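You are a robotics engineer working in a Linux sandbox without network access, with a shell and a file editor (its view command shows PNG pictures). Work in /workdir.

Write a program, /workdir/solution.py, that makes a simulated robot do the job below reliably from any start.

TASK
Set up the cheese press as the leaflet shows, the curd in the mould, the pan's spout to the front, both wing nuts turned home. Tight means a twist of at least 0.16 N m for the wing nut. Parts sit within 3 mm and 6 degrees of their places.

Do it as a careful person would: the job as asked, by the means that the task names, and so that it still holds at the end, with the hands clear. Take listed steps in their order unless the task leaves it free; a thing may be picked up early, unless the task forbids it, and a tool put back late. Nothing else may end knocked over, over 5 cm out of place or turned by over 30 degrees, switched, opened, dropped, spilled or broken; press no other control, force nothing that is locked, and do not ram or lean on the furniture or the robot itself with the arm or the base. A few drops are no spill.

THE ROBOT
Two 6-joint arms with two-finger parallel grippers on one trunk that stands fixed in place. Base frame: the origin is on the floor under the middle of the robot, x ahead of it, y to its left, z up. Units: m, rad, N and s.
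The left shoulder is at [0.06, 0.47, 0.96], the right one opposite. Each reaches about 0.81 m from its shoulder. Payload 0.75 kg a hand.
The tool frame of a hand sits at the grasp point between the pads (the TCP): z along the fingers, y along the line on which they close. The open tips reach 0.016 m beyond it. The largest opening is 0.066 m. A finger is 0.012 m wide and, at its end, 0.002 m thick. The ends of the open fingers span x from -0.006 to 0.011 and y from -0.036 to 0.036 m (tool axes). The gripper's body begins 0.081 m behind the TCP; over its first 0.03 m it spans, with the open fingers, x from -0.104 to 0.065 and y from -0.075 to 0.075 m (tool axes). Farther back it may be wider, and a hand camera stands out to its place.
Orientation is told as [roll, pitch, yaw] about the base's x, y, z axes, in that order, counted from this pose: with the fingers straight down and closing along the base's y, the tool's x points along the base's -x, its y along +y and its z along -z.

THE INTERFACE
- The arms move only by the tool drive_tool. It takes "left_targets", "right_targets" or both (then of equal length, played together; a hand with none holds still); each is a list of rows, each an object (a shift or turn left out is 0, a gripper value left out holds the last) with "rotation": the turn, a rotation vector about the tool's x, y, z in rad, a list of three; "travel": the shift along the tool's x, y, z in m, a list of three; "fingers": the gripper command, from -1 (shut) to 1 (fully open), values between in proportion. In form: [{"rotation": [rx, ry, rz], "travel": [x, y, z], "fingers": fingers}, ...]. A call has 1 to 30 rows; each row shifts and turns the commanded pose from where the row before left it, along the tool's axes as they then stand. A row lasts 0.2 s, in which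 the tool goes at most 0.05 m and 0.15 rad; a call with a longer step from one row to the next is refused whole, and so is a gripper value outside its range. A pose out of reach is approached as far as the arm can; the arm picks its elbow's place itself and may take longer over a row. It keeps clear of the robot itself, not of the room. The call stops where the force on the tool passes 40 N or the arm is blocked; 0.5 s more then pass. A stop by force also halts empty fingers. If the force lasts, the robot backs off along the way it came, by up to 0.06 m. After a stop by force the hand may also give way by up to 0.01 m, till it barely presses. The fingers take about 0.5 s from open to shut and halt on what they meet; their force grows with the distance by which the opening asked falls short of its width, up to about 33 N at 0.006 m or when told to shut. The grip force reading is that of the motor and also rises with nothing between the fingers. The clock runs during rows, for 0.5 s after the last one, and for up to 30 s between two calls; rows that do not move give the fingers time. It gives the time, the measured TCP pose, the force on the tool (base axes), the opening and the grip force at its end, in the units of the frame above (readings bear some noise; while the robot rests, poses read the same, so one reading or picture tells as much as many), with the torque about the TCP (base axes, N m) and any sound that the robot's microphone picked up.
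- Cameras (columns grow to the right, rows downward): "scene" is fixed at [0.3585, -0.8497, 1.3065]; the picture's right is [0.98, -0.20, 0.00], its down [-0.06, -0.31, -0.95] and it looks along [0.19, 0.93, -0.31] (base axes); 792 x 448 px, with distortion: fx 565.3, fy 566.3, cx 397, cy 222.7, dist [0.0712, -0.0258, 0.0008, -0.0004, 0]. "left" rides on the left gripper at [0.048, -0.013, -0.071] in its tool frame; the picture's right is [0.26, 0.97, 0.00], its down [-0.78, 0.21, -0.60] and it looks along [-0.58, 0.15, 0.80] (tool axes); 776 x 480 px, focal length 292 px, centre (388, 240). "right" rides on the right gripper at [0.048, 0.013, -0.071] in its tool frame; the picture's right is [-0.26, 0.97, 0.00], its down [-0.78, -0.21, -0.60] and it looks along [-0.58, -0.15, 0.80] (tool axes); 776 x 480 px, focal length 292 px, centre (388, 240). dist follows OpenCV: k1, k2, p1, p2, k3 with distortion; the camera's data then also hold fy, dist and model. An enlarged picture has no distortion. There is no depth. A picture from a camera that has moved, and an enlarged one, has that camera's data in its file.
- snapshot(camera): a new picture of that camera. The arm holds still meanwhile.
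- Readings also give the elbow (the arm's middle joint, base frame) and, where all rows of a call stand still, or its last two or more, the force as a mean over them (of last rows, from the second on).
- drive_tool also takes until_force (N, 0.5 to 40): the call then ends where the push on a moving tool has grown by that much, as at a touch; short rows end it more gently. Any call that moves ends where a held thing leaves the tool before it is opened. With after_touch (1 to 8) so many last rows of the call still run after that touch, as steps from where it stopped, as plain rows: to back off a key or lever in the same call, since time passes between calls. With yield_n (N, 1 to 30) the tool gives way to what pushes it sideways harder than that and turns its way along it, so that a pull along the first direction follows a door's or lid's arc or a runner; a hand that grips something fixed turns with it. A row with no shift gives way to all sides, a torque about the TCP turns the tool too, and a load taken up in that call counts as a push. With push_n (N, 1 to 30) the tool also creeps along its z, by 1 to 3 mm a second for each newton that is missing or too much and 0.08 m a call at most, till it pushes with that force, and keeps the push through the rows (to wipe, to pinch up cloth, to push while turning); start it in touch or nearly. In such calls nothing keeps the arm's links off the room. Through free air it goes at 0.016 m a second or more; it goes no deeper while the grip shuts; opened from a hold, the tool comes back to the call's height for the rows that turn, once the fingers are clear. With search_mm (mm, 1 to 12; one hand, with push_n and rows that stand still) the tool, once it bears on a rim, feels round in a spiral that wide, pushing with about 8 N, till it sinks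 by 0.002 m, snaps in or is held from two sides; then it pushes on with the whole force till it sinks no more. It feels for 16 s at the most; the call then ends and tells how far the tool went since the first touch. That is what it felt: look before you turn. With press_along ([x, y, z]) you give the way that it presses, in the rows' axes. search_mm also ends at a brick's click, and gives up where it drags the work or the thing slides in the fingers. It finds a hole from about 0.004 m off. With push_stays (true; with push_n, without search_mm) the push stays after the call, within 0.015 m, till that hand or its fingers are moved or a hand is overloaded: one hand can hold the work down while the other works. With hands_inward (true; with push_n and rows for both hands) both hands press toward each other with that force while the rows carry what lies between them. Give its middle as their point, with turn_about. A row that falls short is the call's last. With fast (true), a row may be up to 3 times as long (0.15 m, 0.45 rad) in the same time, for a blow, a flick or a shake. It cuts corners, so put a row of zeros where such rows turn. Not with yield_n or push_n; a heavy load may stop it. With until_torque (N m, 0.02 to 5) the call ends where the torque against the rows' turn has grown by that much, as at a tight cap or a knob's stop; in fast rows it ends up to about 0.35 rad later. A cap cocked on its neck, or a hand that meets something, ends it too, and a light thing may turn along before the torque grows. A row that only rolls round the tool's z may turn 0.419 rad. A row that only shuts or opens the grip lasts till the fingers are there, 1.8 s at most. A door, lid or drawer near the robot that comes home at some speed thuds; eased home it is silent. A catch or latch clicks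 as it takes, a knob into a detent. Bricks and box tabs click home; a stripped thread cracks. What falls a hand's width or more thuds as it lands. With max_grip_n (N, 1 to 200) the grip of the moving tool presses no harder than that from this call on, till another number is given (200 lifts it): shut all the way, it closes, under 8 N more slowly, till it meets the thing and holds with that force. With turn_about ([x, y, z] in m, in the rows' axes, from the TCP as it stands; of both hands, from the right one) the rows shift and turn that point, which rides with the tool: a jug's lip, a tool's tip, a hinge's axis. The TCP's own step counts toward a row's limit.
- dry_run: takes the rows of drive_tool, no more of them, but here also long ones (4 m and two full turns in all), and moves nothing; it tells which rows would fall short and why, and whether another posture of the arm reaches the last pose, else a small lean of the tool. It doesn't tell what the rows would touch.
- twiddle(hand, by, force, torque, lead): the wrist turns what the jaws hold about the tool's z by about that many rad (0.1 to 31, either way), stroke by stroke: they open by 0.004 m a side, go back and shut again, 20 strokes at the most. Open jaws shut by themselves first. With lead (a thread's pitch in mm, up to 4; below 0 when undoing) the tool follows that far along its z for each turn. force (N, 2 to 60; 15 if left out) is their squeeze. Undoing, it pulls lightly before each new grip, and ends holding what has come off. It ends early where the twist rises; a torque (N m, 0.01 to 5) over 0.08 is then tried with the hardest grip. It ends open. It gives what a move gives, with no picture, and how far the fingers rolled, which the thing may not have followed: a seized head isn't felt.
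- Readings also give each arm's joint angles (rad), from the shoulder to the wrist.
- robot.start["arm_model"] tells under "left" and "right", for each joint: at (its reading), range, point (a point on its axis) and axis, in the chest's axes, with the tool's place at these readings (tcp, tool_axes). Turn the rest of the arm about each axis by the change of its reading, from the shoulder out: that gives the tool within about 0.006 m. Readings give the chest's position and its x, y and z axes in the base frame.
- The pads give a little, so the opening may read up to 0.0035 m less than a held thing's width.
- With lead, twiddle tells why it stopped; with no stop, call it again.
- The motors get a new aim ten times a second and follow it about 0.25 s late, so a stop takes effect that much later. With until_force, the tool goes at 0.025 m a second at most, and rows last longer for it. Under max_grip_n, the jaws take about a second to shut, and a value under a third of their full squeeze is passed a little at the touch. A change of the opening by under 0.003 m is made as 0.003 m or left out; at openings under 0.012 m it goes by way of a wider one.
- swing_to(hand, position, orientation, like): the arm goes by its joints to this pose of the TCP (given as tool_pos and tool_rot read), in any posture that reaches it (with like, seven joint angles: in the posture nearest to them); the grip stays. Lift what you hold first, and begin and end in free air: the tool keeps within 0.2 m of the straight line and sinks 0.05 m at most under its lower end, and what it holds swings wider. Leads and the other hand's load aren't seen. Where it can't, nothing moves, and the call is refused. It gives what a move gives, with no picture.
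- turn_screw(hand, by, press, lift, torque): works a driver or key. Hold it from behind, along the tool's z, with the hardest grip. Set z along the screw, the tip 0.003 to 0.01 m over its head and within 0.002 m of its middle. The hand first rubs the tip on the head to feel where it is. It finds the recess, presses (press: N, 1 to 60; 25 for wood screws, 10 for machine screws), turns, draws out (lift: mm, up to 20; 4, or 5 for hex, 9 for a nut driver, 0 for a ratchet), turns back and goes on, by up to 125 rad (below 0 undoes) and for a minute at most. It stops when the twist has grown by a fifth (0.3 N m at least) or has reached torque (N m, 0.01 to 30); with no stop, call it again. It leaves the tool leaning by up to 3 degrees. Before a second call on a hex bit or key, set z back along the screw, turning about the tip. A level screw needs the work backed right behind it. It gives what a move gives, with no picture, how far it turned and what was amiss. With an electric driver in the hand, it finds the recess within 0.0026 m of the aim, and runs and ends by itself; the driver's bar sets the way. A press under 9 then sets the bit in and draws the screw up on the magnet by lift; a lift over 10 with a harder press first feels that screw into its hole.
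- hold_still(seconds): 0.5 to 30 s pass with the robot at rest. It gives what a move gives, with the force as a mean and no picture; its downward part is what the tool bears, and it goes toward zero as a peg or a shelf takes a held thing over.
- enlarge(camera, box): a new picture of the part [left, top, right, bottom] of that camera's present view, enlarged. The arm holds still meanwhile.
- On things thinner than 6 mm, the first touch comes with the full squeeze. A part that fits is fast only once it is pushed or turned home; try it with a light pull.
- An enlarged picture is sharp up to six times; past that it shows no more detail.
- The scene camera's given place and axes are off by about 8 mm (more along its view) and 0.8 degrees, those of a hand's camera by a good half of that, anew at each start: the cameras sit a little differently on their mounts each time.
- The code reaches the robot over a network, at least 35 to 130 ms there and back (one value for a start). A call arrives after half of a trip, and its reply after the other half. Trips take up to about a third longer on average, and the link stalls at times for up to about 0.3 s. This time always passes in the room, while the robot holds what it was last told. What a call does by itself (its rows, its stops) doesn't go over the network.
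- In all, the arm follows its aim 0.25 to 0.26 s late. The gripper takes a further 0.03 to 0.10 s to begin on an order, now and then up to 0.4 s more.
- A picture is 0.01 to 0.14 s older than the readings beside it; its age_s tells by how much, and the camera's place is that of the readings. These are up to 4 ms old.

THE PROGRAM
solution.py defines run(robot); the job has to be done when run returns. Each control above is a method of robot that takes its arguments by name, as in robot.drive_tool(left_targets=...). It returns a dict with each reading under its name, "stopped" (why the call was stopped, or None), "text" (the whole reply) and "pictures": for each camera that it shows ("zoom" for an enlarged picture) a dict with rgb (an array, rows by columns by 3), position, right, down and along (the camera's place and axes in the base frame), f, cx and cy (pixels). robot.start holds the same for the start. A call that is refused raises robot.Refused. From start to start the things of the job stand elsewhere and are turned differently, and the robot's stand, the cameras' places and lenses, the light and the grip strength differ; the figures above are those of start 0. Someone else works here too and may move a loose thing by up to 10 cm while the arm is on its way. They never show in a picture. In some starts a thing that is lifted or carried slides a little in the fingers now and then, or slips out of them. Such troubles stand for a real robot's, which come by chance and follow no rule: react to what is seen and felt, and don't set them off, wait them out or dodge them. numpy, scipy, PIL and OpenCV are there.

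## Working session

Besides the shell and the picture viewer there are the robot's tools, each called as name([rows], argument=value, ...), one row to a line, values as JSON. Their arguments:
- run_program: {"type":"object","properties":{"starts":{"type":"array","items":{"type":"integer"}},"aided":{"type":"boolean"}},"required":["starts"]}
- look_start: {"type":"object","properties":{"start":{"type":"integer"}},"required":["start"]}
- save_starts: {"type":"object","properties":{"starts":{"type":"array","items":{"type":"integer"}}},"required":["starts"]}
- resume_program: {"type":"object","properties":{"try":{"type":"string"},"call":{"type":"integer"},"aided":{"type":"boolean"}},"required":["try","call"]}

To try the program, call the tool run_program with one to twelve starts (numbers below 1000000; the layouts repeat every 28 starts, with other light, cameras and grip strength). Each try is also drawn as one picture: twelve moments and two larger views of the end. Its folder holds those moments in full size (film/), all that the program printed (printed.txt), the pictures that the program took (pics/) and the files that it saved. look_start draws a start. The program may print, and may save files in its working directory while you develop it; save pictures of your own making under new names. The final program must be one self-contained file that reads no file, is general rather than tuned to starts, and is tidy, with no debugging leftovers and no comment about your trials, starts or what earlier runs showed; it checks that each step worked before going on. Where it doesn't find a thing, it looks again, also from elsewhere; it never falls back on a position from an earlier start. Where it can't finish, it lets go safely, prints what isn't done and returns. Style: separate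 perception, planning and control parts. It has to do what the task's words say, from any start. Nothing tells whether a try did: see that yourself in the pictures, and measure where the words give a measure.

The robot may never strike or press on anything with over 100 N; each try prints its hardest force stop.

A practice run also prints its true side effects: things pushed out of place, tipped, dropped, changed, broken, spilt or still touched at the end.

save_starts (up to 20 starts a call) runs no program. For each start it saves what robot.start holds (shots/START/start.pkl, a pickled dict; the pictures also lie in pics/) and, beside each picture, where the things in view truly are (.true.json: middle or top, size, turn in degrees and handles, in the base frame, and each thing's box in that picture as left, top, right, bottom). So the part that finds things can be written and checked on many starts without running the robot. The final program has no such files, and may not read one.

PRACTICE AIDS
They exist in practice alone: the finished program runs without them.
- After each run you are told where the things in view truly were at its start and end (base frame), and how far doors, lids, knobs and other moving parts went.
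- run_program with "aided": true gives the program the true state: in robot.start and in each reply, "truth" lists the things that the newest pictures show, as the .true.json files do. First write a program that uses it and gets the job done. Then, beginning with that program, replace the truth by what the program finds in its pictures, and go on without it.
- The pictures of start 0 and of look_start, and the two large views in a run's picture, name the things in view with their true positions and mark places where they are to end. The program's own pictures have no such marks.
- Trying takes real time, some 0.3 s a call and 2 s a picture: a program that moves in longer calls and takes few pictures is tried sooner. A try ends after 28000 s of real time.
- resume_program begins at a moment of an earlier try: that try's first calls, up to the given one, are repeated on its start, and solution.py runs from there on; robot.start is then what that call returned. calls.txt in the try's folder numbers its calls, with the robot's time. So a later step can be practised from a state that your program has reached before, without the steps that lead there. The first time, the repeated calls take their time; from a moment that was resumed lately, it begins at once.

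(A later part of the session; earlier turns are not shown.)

```bash
cd /workdir && cat src/n_skills.py
```

```text
# ---- Skills -----------------------------------------------------------------------------

class Lost(Trouble):
    """A thing is not where it was thought to be."""

    def __init__(self, thing):
        super().__init__(f"the {thing.kind.name} was lost from sight")
        self.thing = thing


class Worker:
    """Both arms and what they know."""

    LOOKOUTS = np.array([[0.29, 0.34, 0.75, 0.74, 1.63, 1.43], [0.7, -0.11, 1.35, 0.41, 1.23, 2.07],
                         [-0.31, 0.15, 1.0, 0.23, 1.41, 2.77], [-0.34, -0.53, 1.69, 0.67, 1.55, 1.22],
                         [0.75, -0.15, 1.2, 0, 1.95, 0], [1.14, -0.03, 1.29, -0.7, 1.4, -2.69],
                         [0.77, 0.13, 1.08, -0.45, 1.31, -2.56], [0.22, 0.3, 0.82, -0.93, 1.91, -2.85]])

    def __init__(self, robot):
        self.arms = [Arm(robot, "right"), Arm(robot, "left")]
        self.world, self.lost = None, []

    # Getting about

    def other(self, arm):
        return self.arms[1 - self.arms.index(arm)]

    def room(self, arm=None):
        """What is in the way of an arm: the other arm and all things but its own load."""
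        others = [self.other(arm)] if arm else [holder for holder in self.arms if holder.load]
        return Room(self.world, self.arms, [arm.load.thing] if arm and arm.load else [],
                    [body for other in others for body in other.bodies])

    def go(self, arm, goal):
        if np.isnan(goal).any():
            raise Trouble(f"the {arm.side} arm does not reach there")
        if abs(arm.q - goal).max() > 0.03:
            arm.go(plan_path(self.room(arm), arm, goal))

    def park(self, arm):
        self.go(arm, PARKED * arm.mirror)

    def travel(self, arm, goal, opening=None):
        """Clears the other arm away and goes to a posture, with the fingers as narrow as may be."""
        if not self.other(arm).load:
            self.park(self.other(arm))
        if opening and opening < arm.opening - 3 * MM:
            if self.room(arm).crowding(arm, arm.q, travel_probe(opening)) > 1:
                self.park(arm)
            arm.open(opening)
        self.go(arm, goal)
        if opening and opening > arm.opening + 3 * MM:
            arm.open(opening)

    def look_at(self, points, direction, distance):
        arm, posture = plan_view(self.room(), self.arms, points, direction, distance)
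        self.travel(arm, posture, FULL_OPENING)
        return arm.close_up(points)

    # Finding things

    def look_round(self):
        """Pictures of the whole workplace from high above it."""
        shots = []
        for arm in self.arms:
            for posture in self.LOOKOUTS * arm.mirror:
                if self.world and self.world.backdrop is not None:
                    self.travel(arm, posture, FULL_OPENING)
                else:
                    arm.go([posture])
                shots.append(arm.snapshot())
            arm.go([PARKED * arm.mirror])
        return shots

    def look_over(self, point):
        """Pictures of the surroundings of a point from three sides."""
        ring = [*point[:2], self.world.height + 0.04] + 0.1 * turn(Z, circle(8))[:, :3, 0]
        return [self.look_at(ring, np.array(direction), 0.24) for direction in ([-0.6, 0, 1], [0, -0.5, 1], [0, 0.5, 1])]

    def find(self, world, kind, survey, near=None):
        """A thing of a kind that a world lacks, or None; a doubtful find gets a close look."""
        for thing, support in search(world, survey, kind, near):
            if support < SURE and world.backdrop is not None:
                with contextlib.suppress(NoWay):
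                    shots = [self.look_at(thing.corners, np.array([-0.4, side, 1]), 0.14) for side in (-0.4, 0.4)]
                    thing.pose, support = fit_pose(shots, *thing.body, doubt(5, 2, 5, 10), narrowing(8), others=world.bodies())
            if support > SEEN + 0.05:
                return Thing(kind, levelled(thing.pose) if kind in (BASE, BOARD) else thing.pose)
        return None

    def add(self, kind, survey):
        """Adds one more thing to the world; if need be it looks round again."""
        world = self.world
        thing = self.find(world, kind, survey) or self.find(world, kind, Survey(self.look_round(), world.height))
        if not thing:
            raise Trouble(f"no {kind.name} to be seen")
        world.things.append(thing)

    def get_to_know(self):
        """Calibrates the arms and finds all things."""
        for arm in self.arms:
            arm.swing(np.r_[arm.q[0], arm.q[1] - 0.3, arm.q[2:4], 1.9, arm.q[5]])
        shots = self.look_round()
        for arm in self.arms:
            calibrate_camera(arm, [shot for shot in shots if shot.arm is arm])
        for shot in shots:
            shot.calibrate()
        height, _ = calibrate_joints(self.arms, shots)
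        self.world, survey = World(height), Survey(shots, height)
        for kind in (BOARD, BOARD, BASE):
            self.add(kind, survey)
        self.world.chart_fixtures(survey)
        self.world.chart_counter(survey)
        for kind in (GRID, FOLLOWER, PAN, CURD, BAR, MOULD, NUT, NUT, PUSHER, WASHER, WASHER, SPRING, SPRING):
            self.add(kind, survey)
        self.world.chart_counter(survey)

    def find_again(self, thing):
        """Looks for a loose thing near its last place, then everywhere; for the tall press only from high above."""
        world = self.world
        if thing.kind is BASE:
            if search_press(world, Survey(self.look_round(), world.height)):
                return
        else:
            for near in (thing.centre, None):
                shots = self.look_round() if near is None else self.look_over(near)
                found = self.find(world.without(thing), thing.kind, Survey(shots, world.height), near)
                if found:
                    thing.pose = found.pose
                    return
        raise Trouble(f"the {thing.kind.name} is nowhere to be seen")

    def find_front(self):
        """Turns the base's frame so that its lettered side is toward -y."""
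        base, scores = self.world.base, {}
        for side in sorted((-1, 1), key=lambda side: side * base.pose[0, 1]):
            face = carry(base.pose, [(x, side * 0.081, 0.014) for x in np.linspace(-0.1, 0.1, 9)])
            shot = self.look_at(np.r_[face, face + 0.03 * Z], side * base.pose[:3, 1] + 0.8 * Z, 0.2)
            if not measure_press(self.world, [shot], doubt(4, 1, 0, 2), 8):
                raise Lost(base)
            scores[side] = lettering(shot, base, side)
            if not 2.5 < scores[side] < 8:
                break
        side = max(scores, key=scores.get)
        if (side > 0) == (scores[side] > 2.5):
            base.pose = base.pose @ turn(Z, math.pi)

    # Taking and putting down

    def sight(self, arm, thing, spread, reach):
        """Measures a thing before the hand; a seated part goes with the whole press."""
        shot = arm.close_up(thing.corners, 1.6)
        if thing in self.world.stack:
            if not measure_press(self.world, [shot], doubt(1.5, 0.7, 0, 0.8), min(reach, 5)):
                raise Lost(self.world.base)
        elif not measure_thing(self.world, [shot], thing, spread, reach):
            raise Lost(thing)

    def grasp(self, thing, visit):
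        """Grips a thing, unless it lies so differently that the plan has to be made anew."""
        arm, grip, planned = visit.arm, visit.grip, thing.corners
        squared = HOME if visit.spot.giver else invert(thing.pose) @ visit.spot.pose

        def tool(back=0.0):
            return thing.pose @ squared @ grip.tool @ shift(-back * Z)

        self.travel(arm, arm.posture(tool(APPROACH)), grip.opening)
        self.sight(arm, thing, doubt(4, 1.5, 4, 8), 10)
        if norm(thing.corners - planned, axis=1).max() > 0.012:
            return False
        arm.glide(tool(0.018))
        self.sight(arm, thing, doubt(1, 0.7, 2, 3), 3)
        arm.settle(tool(), 1.2 * MM)
        if thing.kind is CURD:
            arm.shut(CURD_GRIP, rest=5)
        else:
            arm.shut()
        if not arm.grips(grip.width):
            self.let_go(arm, grip.opening)
            raise Lost(thing)
        held = invert(arm.tool) @ thing.pose @ squared
        arm.load = Load(thing, shift(-carry(held, place_of(grip.tool))[1] * Y) @ held, grip.width)
        return True

    def take(self, thing, visit):
        arm = visit.arm
        if self.grasp(thing, visit):
            giver = self.other(arm)
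            if giver.load:
                self.let_go(giver, giver.load.width + FINGER_PLAY)
                self.park(giver)
            arm.glide(shift(visit.spot.rise * Z) @ arm.tool)
            self.check_load(arm)

    def check_load(self, arm, shot=None):
        """Measures how the held thing sits in the fingers; a spring can only be felt."""
        load, thing = arm.load, arm.load.thing
        thing.pose = arm.tool @ load.pose
        if not arm.grips(load.width):
            raise Lost(thing)
        around = [part.body for part in self.world.stack if part is not thing]
        if thing.kind is not SPRING and not measure_load((shot or arm.close_up(thing.corners)).behind(*around), load):
            raise Lost(thing)
        thing.pose = arm.tool @ load.pose

    def let_go(self, arm, opening):
        arm.open(opening)
        arm.glide(arm.tool @ shift(-APPROACH * Z))

    def put_down(self, visit):
        arm, load = visit.arm, visit.arm.load
        thing, pose = load.thing, visit.spot.pose @ visit.grip.tool @ load.pose
        self.travel(arm, arm.posture(shift(visit.spot.rise * Z) @ pose @ invert(load.pose)))
        if thing not in self.lost:
            self.check_load(arm)
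        arm.settle(shift(6 * MM * Z) @ pose @ invert(load.pose), 1.5 * MM)
        arm.glide(shift(-0.5 * MM * Z) @ pose @ invert(load.pose), 0.03)
        thing.pose = pose
        self.let_go(arm, visit.grip.opening)
        self.sight(arm, thing, doubt(3, 1, 4, 6), 8)

    def hand_over(self, giving, taking):
        giver, load = giving.arm, giving.arm.load
        giver.load = Load(load.thing, invert(giving.grip.tool), load.width)
        self.travel(giver, giver.posture(giving.spot.pose @ giving.grip.tool))
        self.check_load(giver)
        self.take(load.thing, taking)

    def bring(self, thing, goals, rise=0.03):
        """Takes a thing, by way of other places if need be; returns the visit that puts it at a goal."""
        for _ in range(12):
            sunk = 0.5 * MM - Room(self.world, [], [thing]).distance(thing.corners).min()
            thing.pose = shift(np.clip(sunk, 0, 3 * MM) * Z) @ thing.pose
            try:
                visits = plan_transfer(self.world, self.arms, thing, goals, rise)
            except NoWay:
                for arm in self.arms:
                    if arm.load:
                        self.shed(arm)
                raise
            if not visits[0].arm.load:
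                self.take(thing, visits[0])
            elif visits[0].spot in goals:
                return visits[0]
            elif visits[0].spot.giver:
                self.hand_over(*visits[:2])
            else:
                self.put_down(visits[0])
                rise = 0.03
        raise Trouble(f"the {thing.kind.name} could not be taken")

    def set_aside(self, thing, keep_out=()):
        spots = stagings(self.world, thing, keep_out)
        self.put_down(self.bring(thing, [Spot(spot.pose, cost=spot.cost, final=True) for spot in spots[:300]]))

    def shed(self, arm):
        """Lays down a thing that is held too crookedly for any plan, and lets it tip into a pose of its own."""
        thing, held = arm.load.thing, shift(-place_of(arm.load.pose)) @ arm.load.pose
        spots = stagings(self.world, thing, rests=[*leaning(0, np.arange(-30, 61, 30) * DEG) @ held])
        goals = [Spot(shift(2 * MM * Z) @ spot.pose, cost=spot.cost, final=True) for spot in spots[:400]]
        self.put_down(plan_transfer(self.world, self.arms, thing, goals)[0])
        raise Lost(thing)

    # Moving the base

    def drag(self, pull):
        arm, world = pull.arm, self.world
        self.travel(arm, arm.posture(world.base.pose @ pull.grip @ shift(-APPROACH * Z)), ROD_OPENING)
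        if not measure_press(world, [arm.snapshot()], doubt(4, 1, 0, 2), 8):
            raise Lost(world.base)
        arm.settle(world.base.pose @ pull.grip, 1.5 * MM)
        arm.shut()
        start = arm.tool
        arm.glide(shift(pull.travel + DRAG_LAG * unit(pull.travel)) @ start, 0.04)
        arm.relax()
        world.move_press(dragged(world.base.pose, pull.rod, (place_of(arm.tool) - place_of(start))[None] * [1, 1, 0])[0, -1])
        self.let_go(arm, ROD_OPENING)
        if not measure_press(world, [arm.snapshot()], doubt(4, 1, 0, 5), 14):
            raise Lost(world.base)

    def place_base(self):
        """Clears the way and slides the base to where the arms can work on it."""
        world = self.world
        for _ in range(3):
            goal = plan_workplace(world, self.arms)
            if misplacement(world.base.pose, goal) < 0.012:
                return
            way = swept_by_base(world.base.pose, goal)
            for thing in world.things:
                if thing.kind not in (BASE, BOARD) and min(Placed(*body).distance(thing.corners).min() for body in way) < 0:
                    self.set_aside(thing, way)
            for _ in range(12):
                if misplacement(world.base.pose, goal) < 0.012:
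                    return
                pull = plan_pull(world, self.arms, goal)
                if not pull:
                    break
                self.drag(pull)

    # Seating a part

    def look_into_press(self, *parts):
        """Measures the press and some of its parts from above."""
        world = self.world
        top = (parts or world.stack[-1:])[0].corners * [1, 1, 0] + max(other.corners[:, 2].max() for other in world.press[1:]) * Z
        shot = self.look_at(np.r_[top, carry(world.base.pose, PLINTH.corners * [0.7, 0.7, 0] + 0.028 * Z)], Z, 0.24)
        if not measure_press(world, [shot], doubt(2, 0.7, 0, 1), 8):
            raise Lost(world.base)
        for part in parts:
            measure_thing(world, [shot], part, doubt(2.5, 0, 0, 0), 7, FAINT)
        return shot

    def slide(self, part, move, overshoot=0 * Z):
        """Grips a seated part and moves it on its seat."""
        visit = plan_transfer(self.world, self.arms, part, [Spot(move @ part.pose, 0, final=True)], 0)[0]
        arm, before = visit.arm, part.pose
        if self.grasp(part, visit):
            goal = move @ before @ invert(visit.spot.pose) @ arm.tool
            arm.glide(shift(overshoot) @ goal, 0.02)
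            arm.settle(goal)
            self.let_go(arm, visit.grip.opening)
            part.pose = move @ before

    def align(self, step):
        """Sees to it that a seated part is in the middle of the press, with its spout or tab as on the leaflet."""
        world, part = self.world, self.world.seated[step]
        for _ in range(4):
            shot = self.look_into_press(part, *world.press[3:4])
            if part.kind.period:
                part.pose = best_heading([shot], *part.body, circle(240), world.hiding([shot], [part]))
            seat = world.base.pose @ step.seat
            off = difference(seat, part.pose) * [1, 1, 0, 0, 0, part.kind.period > 0]
            if norm(off[:2]) < 2 * MM and abs(off[5]) < 3.5 * DEG:
                return
            if abs(off[5]) > 30 * DEG:
                break
            self.slide(part, seat @ invert(seat @ nudge(off)))
        del world.seated[step]
        raise Trouble(f"the {step.kind.name} does not sit right")

    def centre_curd(self):
        """Pushes the curd to the middle with the mould, which has a little play."""
        world = self.world
        curd, mould = world.part(CURD), world.part(MOULD)
        for _ in range(3):
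            self.look_into_press(mould, curd)
            places = np.array([place_of(part.pose) for part in (world.base, mould, curd)]) * [1, 1, 0]
            if cdist(places, places).max() < 2.4 * MM:
                return
            off = places[2] - places[:2]
            self.slide(mould, shift(places[0] - places[1]), -6 * MM * unit(off.sum(0)) * (norm(off, axis=1).max() > 1.5 * MM))
            curd.pose = shift(-0.6 * off[0]) @ curd.pose

    def fit(self, step):
        world, seat = self.world, step.place(self.world)
        for attempt in itertools.count():
            if step in world.seated:
                break
            if attempt == 4:
                raise Trouble(f"the {step.kind.name} keeps sliding in the fingers")
            thing = min((thing for thing in world.all(step.kind) if thing not in world.press),
                        key=lambda thing: norm(thing.centre - place_of(seat)) - any(
                            arm.load and arm.load.thing is thing for arm in self.arms))
            above = place_of(seat)[2] + (step.entry + 16 - step.height) * MM - thing.corners[:, 2].min()
            on_guide = norm((thing.centre - carry(seat, step.kind.shape.centre))[:2]) < 0.02
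            Insertion(self, step, self.bring(thing, step.goals(seat), max(0.03, above * on_guide))).run()
        if step.kind in (PAN, GRID, PUSHER):
            self.align(step)
        elif step.kind is CURD:
            self.centre_curd()

    def turn_home(self, step):
        Turning(self, step).run()

    # Mishaps

    def recover(self):
        """Gets the hands free and finds what was lost."""
        for arm in self.arms:
            thing = arm.load and arm.load.thing
            if thing and not arm.grips(arm.load.width):
                self.lost += [thing] * (thing not in self.lost)
                arm.open(arm.load.width + FINGER_PLAY)
            elif arm.is_shut and (not thing or thing in self.world.stack):
                arm.open(arm.opening + FINGER_PLAY if thing else FULL_OPENING)
            elif thing and self.lost:
                self.set_aside(thing)
        while self.lost:
            self.find_again(self.lost[-1])
            self.lost.pop()

    def persist(self, task, *arguments):
        """Does a task; after a mishap it sorts things out and tries again, as long as there is hope."""
        patience = 12
        while True:
            try:
                self.recover()
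                return task(*arguments)
            except Trouble as trouble:
                if isinstance(trouble, Lost) and trouble.thing not in self.lost:
                    self.lost.append(trouble.thing)
                patience -= 2 if isinstance(trouble, (Lost, Stopped)) else 3
                if patience <= 0:
                    raise

    def withdraw(self):
        """Lays down what is still held and draws both arms back."""
        self.lost = []
        for arm in self.arms:
            with contextlib.suppress(Trouble):
                self.recover()
                if arm.load:
                    self.persist(self.set_aside, arm.load.thing)
        for arm in self.arms:
            with contextlib.suppress(Trouble):
                if self.world and self.world.backdrop is not None:
                    self.park(arm)
```

```bash
cd /workdir && cat src/o_insertion.py src/p_turning.py
```

```text
class Insertion:
    """Lines a held part up with its guide, lowers it and lets it go. Heights count from the part's seat."""

    def __init__(self, worker, step, visit):
        self.worker, self.world, self.step, self.visit = worker, worker.world, step, visit
        self.arm, self.load, self.part = visit.arm, visit.arm.load, visit.arm.load.thing
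        spot = invert(step.place(self.world)) @ visit.spot.pose
        self.release, self.entry = place_of(spot)[2], (step.entry - step.height) * MM
        self.above = self.entry + 16 * MM
        self.on_seat = shift(-self.release * Z) @ spot @ visit.grip.tool @ self.load.pose
        self.planned, self.sightings = self.load.pose, []

    def wanted(self, height):
        return self.step.place(self.world) @ shift(height * Z) @ self.on_seat

    def tool_at(self, height):
        return self.wanted(height) @ invert(self.load.pose)

    def off_by(self, height):
        return self.part.corners - carry(self.wanted(height), self.part.kind.shape.corners)

    def has_slid(self):
        """Whether the part is held so differently that the hand's place has to be planned anew."""
        change = difference(invert(self.planned), invert(self.load.pose))
        return norm(change[:3]) > 5 * MM or norm(change[3:]) > 8 * DEG

    def look(self, points):
        """Measures the held part; returns a picture of some points, in which the part hides what lies behind it."""
        self.part.pose = self.arm.tool @ self.load.pose
        shot = self.arm.close_up(np.r_[self.part.corners, points])
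        self.worker.check_load(self.arm, shot)
        return shot.behind(self.part.body)

    def approach(self):
        """Measures the press from two places, as one picture tells distances poorly, and takes the part over its guide."""
        world, worker, arm = self.world, self.worker, self.arm
        scene, pitches, self.sightings = self.step.landmarks(world), [0], []
        if self.step.on_rod:
            scene = np.r_[scene, *[part.corners[::1 + len(part.corners) // 6] for part in world.stack]]
            pitches = np.array([-40, -20, 0, 20]) * DEG
        for posture in plan_sightings(worker.room(arm), arm, self.tool_at(self.above), scene, pitches):
            worker.travel(arm, posture)
            self.sightings.append(self.look(scene))
        if not measure_press(world, self.sightings, doubt(1.5, 0.7, 0, 0.8), 8):
            raise Lost(world.base)
        if not self.has_slid():
            worker.travel(arm, arm.posture(self.tool_at(self.above)))

    def sight_guide(self):
        """Measures the guide, above all its place across the view from where the hand now is."""
        world, step, marks = self.world, self.step, self.step.landmarks(self.world)
        shots = [shot for shot in [*self.sightings, self.look(marks)] if shot.shows(marks).mean() > 0.3]
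        if shots and step.guide is not BASE:
            measure_thing(world, shots[-2:], world.part(step.guide), doubt(0.7, 0.5, 0, 0), 2)
        elif shots:
            measure_press(world, [*self.sightings, shots[-1]], doubt(1, 0.5, 0, 0.5), 3)

    def line_up(self, aside):
        for _ in range(3):
            self.arm.settle(shift(aside) @ self.tool_at(self.entry + (7 if self.part.kind is SPRING else 4) * MM))
            self.sight_guide()
            if norm((self.off_by(self.entry) - aside).mean(0)[:2]) < 0.8 * MM:
                break

    def is_down(self, height):
        off = self.off_by(height)
        return (off[:, 2].max() if self.part.kind is BAR else off[:, 2].mean()) < 4.5 * MM and norm(off.mean(0)[:2]) < 7 * MM

    def sinks(self, height, speed, aside=0 * Z):
        if self.off_by(height)[:, 2].mean() > MM:
            self.arm.glide(shift(aside) @ self.tool_at(height if height > MM else -0.5 * MM), speed)
            self.worker.check_load(self.arm)
        return self.is_down(height)

    def enters(self, aside):
        """Lowers the part a little way onto its guide; if it bears on a rod's end, the hand feels round for the hole."""
        depth = max(self.entry - 11 * MM, self.release)
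        self.line_up(aside)
        if not self.sinks(depth, 0.02, aside) and self.step.on_rod and not self.has_slid():
            self.arm.feel_down()
            self.worker.check_load(self.arm)
        return self.is_down(depth)

    def lower(self):
        """Tries the guide's middle twice, then places round it; false if the part has slid in the fingers.

        Feeling round on a rod in vain may drag the press along, so it is then measured anew.
        """
        for attempt, bearing in enumerate(CHANCE.uniform(0, 2 * math.pi) + 2 * math.pi / 3 * np.arange(5)):
            if attempt == 0 or self.step.on_rod:
                self.approach()
            if self.has_slid():
                return False
            aside = (3.5 if self.step.on_rod else 1.5) * MM * turn(Z, bearing)[:3, 0] * (attempt > 1)
            if self.enters(aside) and self.sinks(self.release, 0.04):
                return True
            self.arm.glide(shift((self.above - self.off_by(0)[:, 2].min()) * Z) @ self.arm.tool, 0.04)
            if self.has_slid():
                return False
            if attempt == 1 and self.part.kind is SPRING:
                break
        self.worker.set_aside(self.part)
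        raise Trouble(f"the {self.part.kind.name} does not go in")

    def sits_right(self, seat):
        """The bar rocks on the pusher, so the height of what it carries is left open."""
        off, kind = difference(seat, self.part.pose), self.part.kind
        return (norm(off[:2]) < (8 if kind is CURD else 4.5) * MM and norm(off[3:5]) < (8 if self.step.on_rod else 5) * DEG
                and abs(off[2]) < (13 if kind in (SPRING, WASHER) else 4.5) * MM)

    def check_seat(self):
        """Looks at the part that was let go, and in case of doubt also from elsewhere."""
        part, seat = self.part, self.wanted(0)
        scene = np.r_[part.corners, part.corners + min(self.entry, 0.025) * Z]
        for sides in ((), (-0.6, 0.6)):
            shots = [self.worker.look_at(scene, np.array([-0.5, side, 1]), 0.16) for side in sides]
            part.pose = seat
            seen = measure_on_guide(self.world, shots or [self.arm.close_up(scene, 1.3)], part, self.entry)
            if seen and self.sits_right(seat):
                part.pose = seat @ nudge(difference(seat, part.pose) * [1, 1, 0, 0, 0, 1])
                if self.visit.spot.final:
                    self.world.seated[self.step] = part
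                return
        raise Trouble(f"the {part.kind.name} does not sit right") if seen else Lost(part)

    def run(self):
        """Seats the part, unless it has slid in the fingers."""
        if self.lower():
            self.part.pose = self.wanted(0)
            self.worker.let_go(self.arm, self.visit.grip.opening)
            self.check_seat()


class Turning:
    """Turns a nut on its rod with a leaning hand, which grips it by the hub or by the wing tips, whichever is at hand."""

    LOW = 0.222
    SNUG, TIGHT = 0.14, 0.3

    def __init__(self, worker, step):
        self.worker, self.world, self.step = worker, worker.world, step
        self.nut, self.strokes = worker.world.seated[step], None

    @property
    def height(self):
        return difference(self.world.base.pose, self.nut.pose)[2]

    def plan(self, wings=None):
        arms = self.worker.arms
        return plan_strokes(Room(self.world, arms, [self.nut]), arms, self.step.place(self.world), wings)

    def watch(self):
        if not measure_nut(self.world, self.strokes.arm.close_up(self.nut.corners, 1.8), self.nut):
            raise Lost(self.world.base)

    def reach(self, strokes):
        """Puts an open hand round the nut."""
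        self.leave()
        self.strokes, arm = strokes, strokes.arm

        def tool():
            return stroke_tools(place_of(self.nut.pose) + WING_HEIGHT * Z, strokes.middle - 15 * DEG, strokes.lean)

        self.worker.travel(arm, arm.posture(tool() @ shift(-APPROACH * Z)), STROKE_OPENING)
        self.watch()
        arm.glide(tool())
        self.watch()
        self.face()

    def leave(self):
        if self.strokes:
            self.worker.let_go(self.strokes.arm, STROKE_OPENING)

    def swing(self, point, bearing, speed, **options):
        """Takes the hand round the rod to a bearing."""
        arm = self.strokes.arm
        now = bearing + wrap(heading(arm.tool, 1) - math.pi / 2 - bearing)
        tools = stroke_tools(point, np.linspace(now, bearing, 12)[1:], self.strokes.lean)
        arm.follow([arm.posture(tools)], speed, **options)

    def face(self):
        """Goes to where the next stroke begins, and measures the nut."""
        self.swing(*self.strokes.grip(self.nut.pose)[:2], 0.2, rest=1)
        self.watch()

    def stroke(self, most, likely, speed, torque):
        """Turns the nut clockwise until it resists with a torque; returns how far it went, and how far it should have."""
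        arm, nut, before = self.strokes.arm, self.nut, heading(self.nut.pose)
        point, first, width = self.strokes.grip(nut.pose)
        sweep = min(most, max(first - self.strokes.last, 15 * DEG))
        arm.settle(stroke_tools(point, first, self.strokes.lean), 1.2 * MM)
        arm.shut()
        if not arm.grips(width):
            raise Trouble("the nut was not gripped")
        start = heading(arm.tool, 1)
        with contextlib.suppress(Stopped):
            self.swing(point, first - sweep, speed, rest=2, until_torque=torque)
        turned = min(wrap(start - heading(arm.tool, 1)), likely)
        nut.pose = nut.pose @ turn(Z, -turned) @ shift(-PITCH * turned / (2 * math.pi) * Z)
        arm.open(STROKE_OPENING)
        if not arm.aim_is_known:
            arm.swing(arm.q)
        self.face()
        return wrap(before - heading(nut.pose)), sweep

    def run_down(self):
        """Turns the nut until it resists low on the rod."""
        for _ in range(45):
            turned, sweep = self.stroke(math.pi, math.pi, 0.06, self.SNUG)
            if turned < sweep - 10 * DEG and self.height < self.LOW:
                return
        raise Trouble("the nut does not run down")

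    def by_wings(self):
        return self.strokes.grip(self.nut.pose)[2] > NUT_HUB

    def tighten(self):
        """Whether the nut withstands two hard twists in a row.

        The strokes are too short for the wing tips to slip off; round the hub the fingers slip until one meets a wing.
        """
        if not self.by_wings():
            with contextlib.suppress(NoWay):
                self.reach(self.plan(heading(self.nut.pose)))
        firm = 0
        for _ in range(8):
            turned, _ = self.stroke((9 if self.by_wings() else 45) * DEG, 5 * DEG, 0.03, self.TIGHT)
            firm = firm + 1 if abs(turned) < 4 * DEG else 0
            if firm == 2:
                return True
        return False

    def run(self):
        self.worker.look_into_press()
        off = (place_of(self.step.place(self.world)) - place_of(self.nut.pose)) * [1, 1, 0]
        self.nut.pose = shift(off) @ self.nut.pose
        for _ in range(4):
            self.reach(self.plan())
            self.run_down()
            if self.tighten():
                return self.leave()
        raise Trouble("the nut does not get tight")
```

```bash
cd /workdir && cat src/z_job.py src/h_press.py
```

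```text
# ======================================================================================
# THE JOB
# ======================================================================================

def run(robot):
    worker = Worker(robot)
    tasks = [("find the parts", worker.get_to_know),
             ("find the front of the base", worker.find_front),
             ("slide the base within reach", worker.place_base),
             *[(f"fit the {step.kind.name}", worker.fit, step) for step in STEPS],
             *[("turn a wing nut home", worker.turn_home, step) for step in STEPS if step.kind is NUT]]
    try:
        while tasks:
            worker.persist(*tasks[0][1:])
            tasks.pop(0)
    except Exception as reason:
        print(f"Given up, because {reason}. Not done: {', '.join(task[0] for task in tasks)}.")
    else:
        print("The press is set up and both wing nuts are tight.")
    worker.withdraw()


# ---- The press: its steps, the strokes that turn a nut, and a place for it within reach ----

@dataclass(eq=False)
class Step:
    """A part's seat on the base, in millimetres: how high it sits, at what height it meets its guide,
    between what heights over its seat it is let go, and how far it may be set off the guide's middle."""
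    kind: Kind
    guide: Kind
    x: float
    height: float
    entry: float
    drops: tuple
    play: float = 0.0

    @property
    def seat(self):
        return shift(np.array([self.x, 0, self.height]) * MM)

    @property
    def on_rod(self):
        return self.entry * MM > BAR_TOP

    def place(self, world):
        """The seat as it now stands."""
        seat = world.base.pose @ self.seat
        for step, guide in world.seated.items():
            if step.kind is self.guide:
                offset = (place_of(guide.pose) - place_of(seat)) * [1, 1, 0]
                seat = shift(offset * max(0, 1 - self.play * MM / max(norm(offset), 1e-9))) @ seat
        return seat

    def landmarks(self, world):
        """Points of the press that show where the part has to go."""
        if self.on_rod:
            rods = [self.x * MM] if self.x else [-ROD_X, ROD_X]
            return carry(world.base.pose, [(x, 0, ROD_TOP - down) for x in rods for down in (0, 0.01, 0.022)])
        if self.guide is BASE:
            return carry(world.base.pose, [solid.at for solid in (*RODS, *PEGS)])
        ring = along_ring(self.kind.shape.high[0] * 1.15, (self.entry - self.height) * MM * Z, 1)[0]
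        return carry(self.place(world), ring)

    def goals(self, seat):
        """Where the part may be let go. The grid may also wait there, turned wrongly, for another grip."""
        yaws = circle(24)[:12] if self.kind is NUT else circle(24) if self.kind is GRID else [0]
        spots = [(drop, yaw, self.kind is NUT or yaw == 0) for drop in range(self.drops[0], self.drops[1] + 1, 5) for yaw in yaws]
        return [Spot(shift(drop * MM * Z) @ seat @ turn(Z, yaw), (self.entry + 16 - self.height - drop) * MM,
                     drop / 15 + 3 * (not final), final) for drop, yaw, final in spots if final or not drop]


STEPS = [Step(PAN, BASE, 0, 28, 37.5, (0, 0)), Step(GRID, PAN, 0, 31.5, 46, (0, 5), 0.5),
         Step(MOULD, GRID, 0, 36.5, 46, (0, 0), 1), Step(CURD, MOULD, 0, 36.5, 111.5, (38, 48), 1),
         Step(FOLLOWER, MOULD, 0, 91.5, 111.5, (0, 5)), Step(PUSHER, FOLLOWER, 0, 101.5, 119.5, (0, 5)),
         Step(BAR, BASE, 0, 151.5, 235, (0, 30)),
         *[Step(kind, BASE, x, height, 235, (0, drop)) for kind, height, drop in
           ((SPRING, 171.5, 25), (WASHER, 211.5, 10), (NUT, 226, 0)) for x in (-95, 95)]]

BEARINGS = circle(36)
STROKE_LEANS = np.array([-75, -60, -45, -30, 15, 30, 45, 55, 65, 75, 85]) * DEG
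STROKE_OPENING, NUT_HUB, NUT_SPAN = 62 * MM, 18 * MM, 46 * MM
HUB_HEIGHT, WING_HEIGHT, NUT_TRAVEL, PITCH = 10.5 * MM, 18.5 * MM, 9.5 * MM, 1.25 * MM


def stroke_tools(point, bearing, lean):
    """Tool poses with the finger tips at a point of a nut's axis."""
    return shift(point) @ leaning(bearing, lean + 0 * bearing) @ shift(4 * MM * Z - FINGER_TIP)


@dataclass
class Strokes:
    """The arm that turns a nut and its lean; the bearing round which its strokes begin and that at which they end."""
    arm: "Arm"
    lean: float
    middle: float
    last: float

    def grip(self, pose):
        """The point, the bearing and the width at which the nut is gripped next."""
        first = self.middle + wrap(heading(pose) - self.middle, math.pi / 2)
        if abs(wrap(first - heading(pose), math.pi)) < 45 * DEG:
            return place_of(pose) + HUB_HEIGHT * Z, first, NUT_HUB
        return place_of(pose) + WING_HEIGHT * Z, first, NUT_SPAN


def stroke_strains(arm, seats, room=None, span=11):
    """The strain of strokes over a span of bearings, for each lean and each bearing at which they may end."""
    def postures_at(height):
        points = place_of(seats)[..., None, None, :] + height * Z
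        return arm.posture(stroke_tools(points, BEARINGS, STROKE_LEANS[:, None]))

    postures = postures_at(WING_HEIGHT)
    costs = strain(postures)
    if room and np.isfinite(costs).any():
        lowest = postures_at(HUB_HEIGHT - NUT_TRAVEL)[np.isfinite(costs)]
        costs[np.isfinite(costs)] += ramp(room.crowding(arm, lowest, hand_probe(STROKE_OPENING)), 0.4, 0.9)
    window = (np.arange(len(BEARINGS))[:, None] + np.arange(span + 1)) % len(BEARINGS)
    jumps = abs(np.roll(postures, -1, -2) - postures).max(-1)[..., window[:, :-1]].max(-1)
    return np.where(jumps < 0.8, (costs[..., window].max(-1) + costs[..., window].mean(-1)) / 2, np.inf)


def plan_strokes(room, arms, seat, wings=None):
    """Long strokes that run a nut down, or, given the heading of its wings, short ones that begin at their tips."""
    span, middle = (11, 60 * DEG) if wings is None else (3, 25 * DEG)
    costs = np.array([stroke_strains(arm, seat, room, span) for arm in arms])
    if wings is not None:
        costs[..., abs(wrap(wings + math.pi / 2 - BEARINGS - middle, math.pi)) > 5.1 * DEG] = np.inf
    if np.isinf(costs).all():
        raise NoWay("no arm can turn the nut")
    arm, lean, bearing = np.unravel_index(costs.argmin(), costs.shape)
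    return Strokes(arms[arm], STROKE_LEANS[lean], BEARINGS[bearing] + middle, BEARINGS[bearing])


def step_costs(world, arms, step, thing, poses):
    """How hard a step is with the base at each of some poses."""
    model = World(0.0)
    model.things = [Thing(BASE, HOME)] + [Thing(done.kind, done.seat) for done in STEPS[:STEPS.index(step)]]
    room, kind = Room(model, []), step.kind
    goal = max(step.goals(step.seat), key=lambda goal: place_of(goal.pose)[2])
    grips = [grip for grip in grips_for(kind) if grip.tool[2, 2] < -0.45]
    variants = (circle_of(kind) @ np.array([grip.tool for grip in grips])[:, None]).reshape(-1, 4, 4)
    family = np.arange(len(variants)) // len(circle_of(kind))
    chosen = np.random.default_rng(0).permutation(len(variants))[:150 if kind is not GRID else None]
    probe = hand_probe(grips[0].opening)
    chosen = chosen[[(room.distance(carry(goal.pose @ variant, probe.points)) > probe.margins(probe.points)).all()
                     for variant in variants[chosen]]]
    costs = []
    for arm in arms:
        taking = np.array([visit_strain(arm, Spot(thing.pose), thing.pose @ symmetries(kind) @ grip.tool, world.height).min()
                           for grip in grips])
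        taking = np.minimum(taking, LEG_COST * (2 if kind is BAR else 1)) + [grip.cost for grip in grips]
        tools = poses[:, None] @ goal.pose @ variants[chosen]
        costs.append((visit_strain(arm, goal, tools, world.height) + taking[family[chosen]]).min(1))
    return np.min(costs, 0)


def circle_of(kind):
    return turn(Z, circle(12)) if kind is NUT or not kind.period else symmetries(kind)[:round(2 * math.pi / kind.period)]


def base_gap(world, poses, things):
    """How far the plinth stays from the counter's edge, the backdrop and some things."""
    rim = carry(poses, PLINTH_RIM)
    flat = rim.reshape(-1, 3)
    things = [thing for thing in things if norm(thing.centre - place_of(world.base.pose)) < thing.kind.shape.radius + 0.3]
    gaps = [flat[:, 0] - world.front + 0.022, world.room_behind(flat)] + [thing.distance(flat) for thing in things]
    return np.min(gaps, 0).reshape(rim.shape[:-1]).min(-1)


def misplacement(poses, goal):
    """How far poses of the base are from a goal; turns count much, as they are best made while there is room."""
    ends = np.outer([-0.16, 0.16], X)
    return np.sqrt(np.square(carry(poses, ends) - carry(goal, ends)).sum(-1).mean(-1))


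def plan_workplace(world, arms):
    """The pose of the base between the boards at which the steps are easiest, counting the way there."""
    base = world.base
    dx, dy, yaw = combinations(np.arange(-12, 2) * 0.02, np.arange(-5, 6) * 0.02, np.arange(-6, 7) * 15 * DEG)
    poses = shift(place_of(base.pose) + np.stack([dx, dy, 0 * dx], 1)) @ turn(Z, heading(base.pose) + yaw)
    stay = (dx == 0) & (dy == 0) & (yaw == 0)
    poses = poses[stay | (base_gap(world, poses, world.all(BOARD)) > 0.022)]
    way = misplacement(poses, base.pose)
    costs = 2 * (way > 0.005) + 25 * way
    for step in STEPS[-2:]:
        costs += 3 * np.min([stroke_strains(arm, poses @ step.seat).min((1, 2)) for arm in arms], 0).clip(0, 20)
    best = np.argsort(costs)[:300]
    poses, costs = poses[best], costs[best]
    for step in STEPS:
        costs += step_costs(world, arms, step, world.all(step.kind)[-(step.x > 0)], poses).clip(0, 60)
    return poses[costs.argmin()]


def swept_by_base(start, goal):
    """Room that the plinth may need on its way."""
    return [(PLINTH_ROOM, start @ nudge(share * difference(start, goal))) for share in np.linspace(0, 1, 6)]


DRAG_INERTIA = 0.12 ** 2 + ROD_X ** 2
DRAG_LAG, ROD_OPENING = 6 * MM, 36 * MM


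@functools.cache
def rod_grips(rod):
    """Tool poses at the foot of a rod that the hand gets to without touching the base."""
    tools = np.array([grip.tool for z in (55, 70) for grip in pinches(0, 0, z, 7.6, 6, leans=LEANS[abs(LEANS) < 1.4])])
    tools = (shift(rod * X) @ turn(Z, circle(24))[:, None] @ tools).reshape(-1, 4, 4)
    probe, ways = hand_probe(ROD_OPENING), visit_tools(Spot(HOME, 0), tools, 2)[:, :3]
    model = World(0.0)
    model.things = [Thing(BASE, HOME)]
    room = Room(model, [])
    return tools[[(0.7 * room.distance(carry(way, probe.points)) > probe.margins(probe.points)).all() for way in ways]]


def dragged(pose, rod, travels):
    """The poses through which the base slides when it is pulled by a rod."""
    poses = [np.tile(pose, (len(travels), 1, 1))]
    for _ in range(8):
        point, step = carry(poses[-1], rod * X), travels / 8
        spin = np.cross(point - place_of(poses[-1]), step)[:, 2] / DRAG_INERTIA
        poses.append(shift(point + step) @ turn(Z, spin) @ shift(-point) @ poses[-1])
    return np.stack(poses, 1)


@dataclass
class Pull:
    """An arm's grip on a rod, given in the frame of the base, and the way that it pulls."""
    arm: "Arm"
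    rod: float
    grip: np.ndarray
    travel: np.ndarray


def plan_pull(world, arms, goal):
    """The pull that brings the base nearest to a goal; None if none helps."""
    base, spot, probe = world.base, Spot(world.base.pose, 0), hand_probe(ROD_OPENING)
    others, before = [thing for thing in world.things if thing is not base], Room(world, arms)
    bearing, length = combinations(circle(36), [0.012, 0.02, 0.03, 0.045, 0.06, 0.08, 0.1])
    travels, options = turn(Z, bearing)[:, :3, 0] * length[:, None], []
    for rod in (-ROD_X, ROD_X):
        poses = dragged(base.pose, rod, travels)
        gaps = base_gap(world, poses, others)
        safe = (gaps >= np.minimum(gaps[:, :1], 0.006 + 0.1 * length[:, None]) - MM).all(1)
        options += [(left, rod, travel, end) for left, travel, end in
                    zip(misplacement(poses[safe, -1], goal), travels[safe], poses[safe, -1])]
    for left, rod, travel, end in sorted(options, key=lambda option: option[0])[:60]:
        if left > misplacement(base.pose, goal) - 0.003:
            break
        tools = shift([0 * travel, travel])[:, None] @ base.pose @ rod_grips(rod)
        costs = np.array([visit_strain(arm, spot, tools, world.height).max(0) for arm in arms]) + 30 * rod_grips(rod)[:, 2, 3]
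        after = Room(world.with_pose(base, end), arms)
        for rank in np.argsort(costs, None)[:min(15, np.isfinite(costs).sum())]:
            side, index = np.unravel_index(rank, costs.shape)
            first, last = postures = arms[side].posture(visit_tools(spot, tools[:, index], 2)[:, :3])
            if (np.isfinite(strain_along(postures[:, 2])) and before.crowding(arms[side], first, probe).max() < 0.8
                    and after.crowding(arms[side], last, probe).max() < 0.8):
                return Pull(arms[side], rod, rod_grips(rod)[index], travel)
    return None
```

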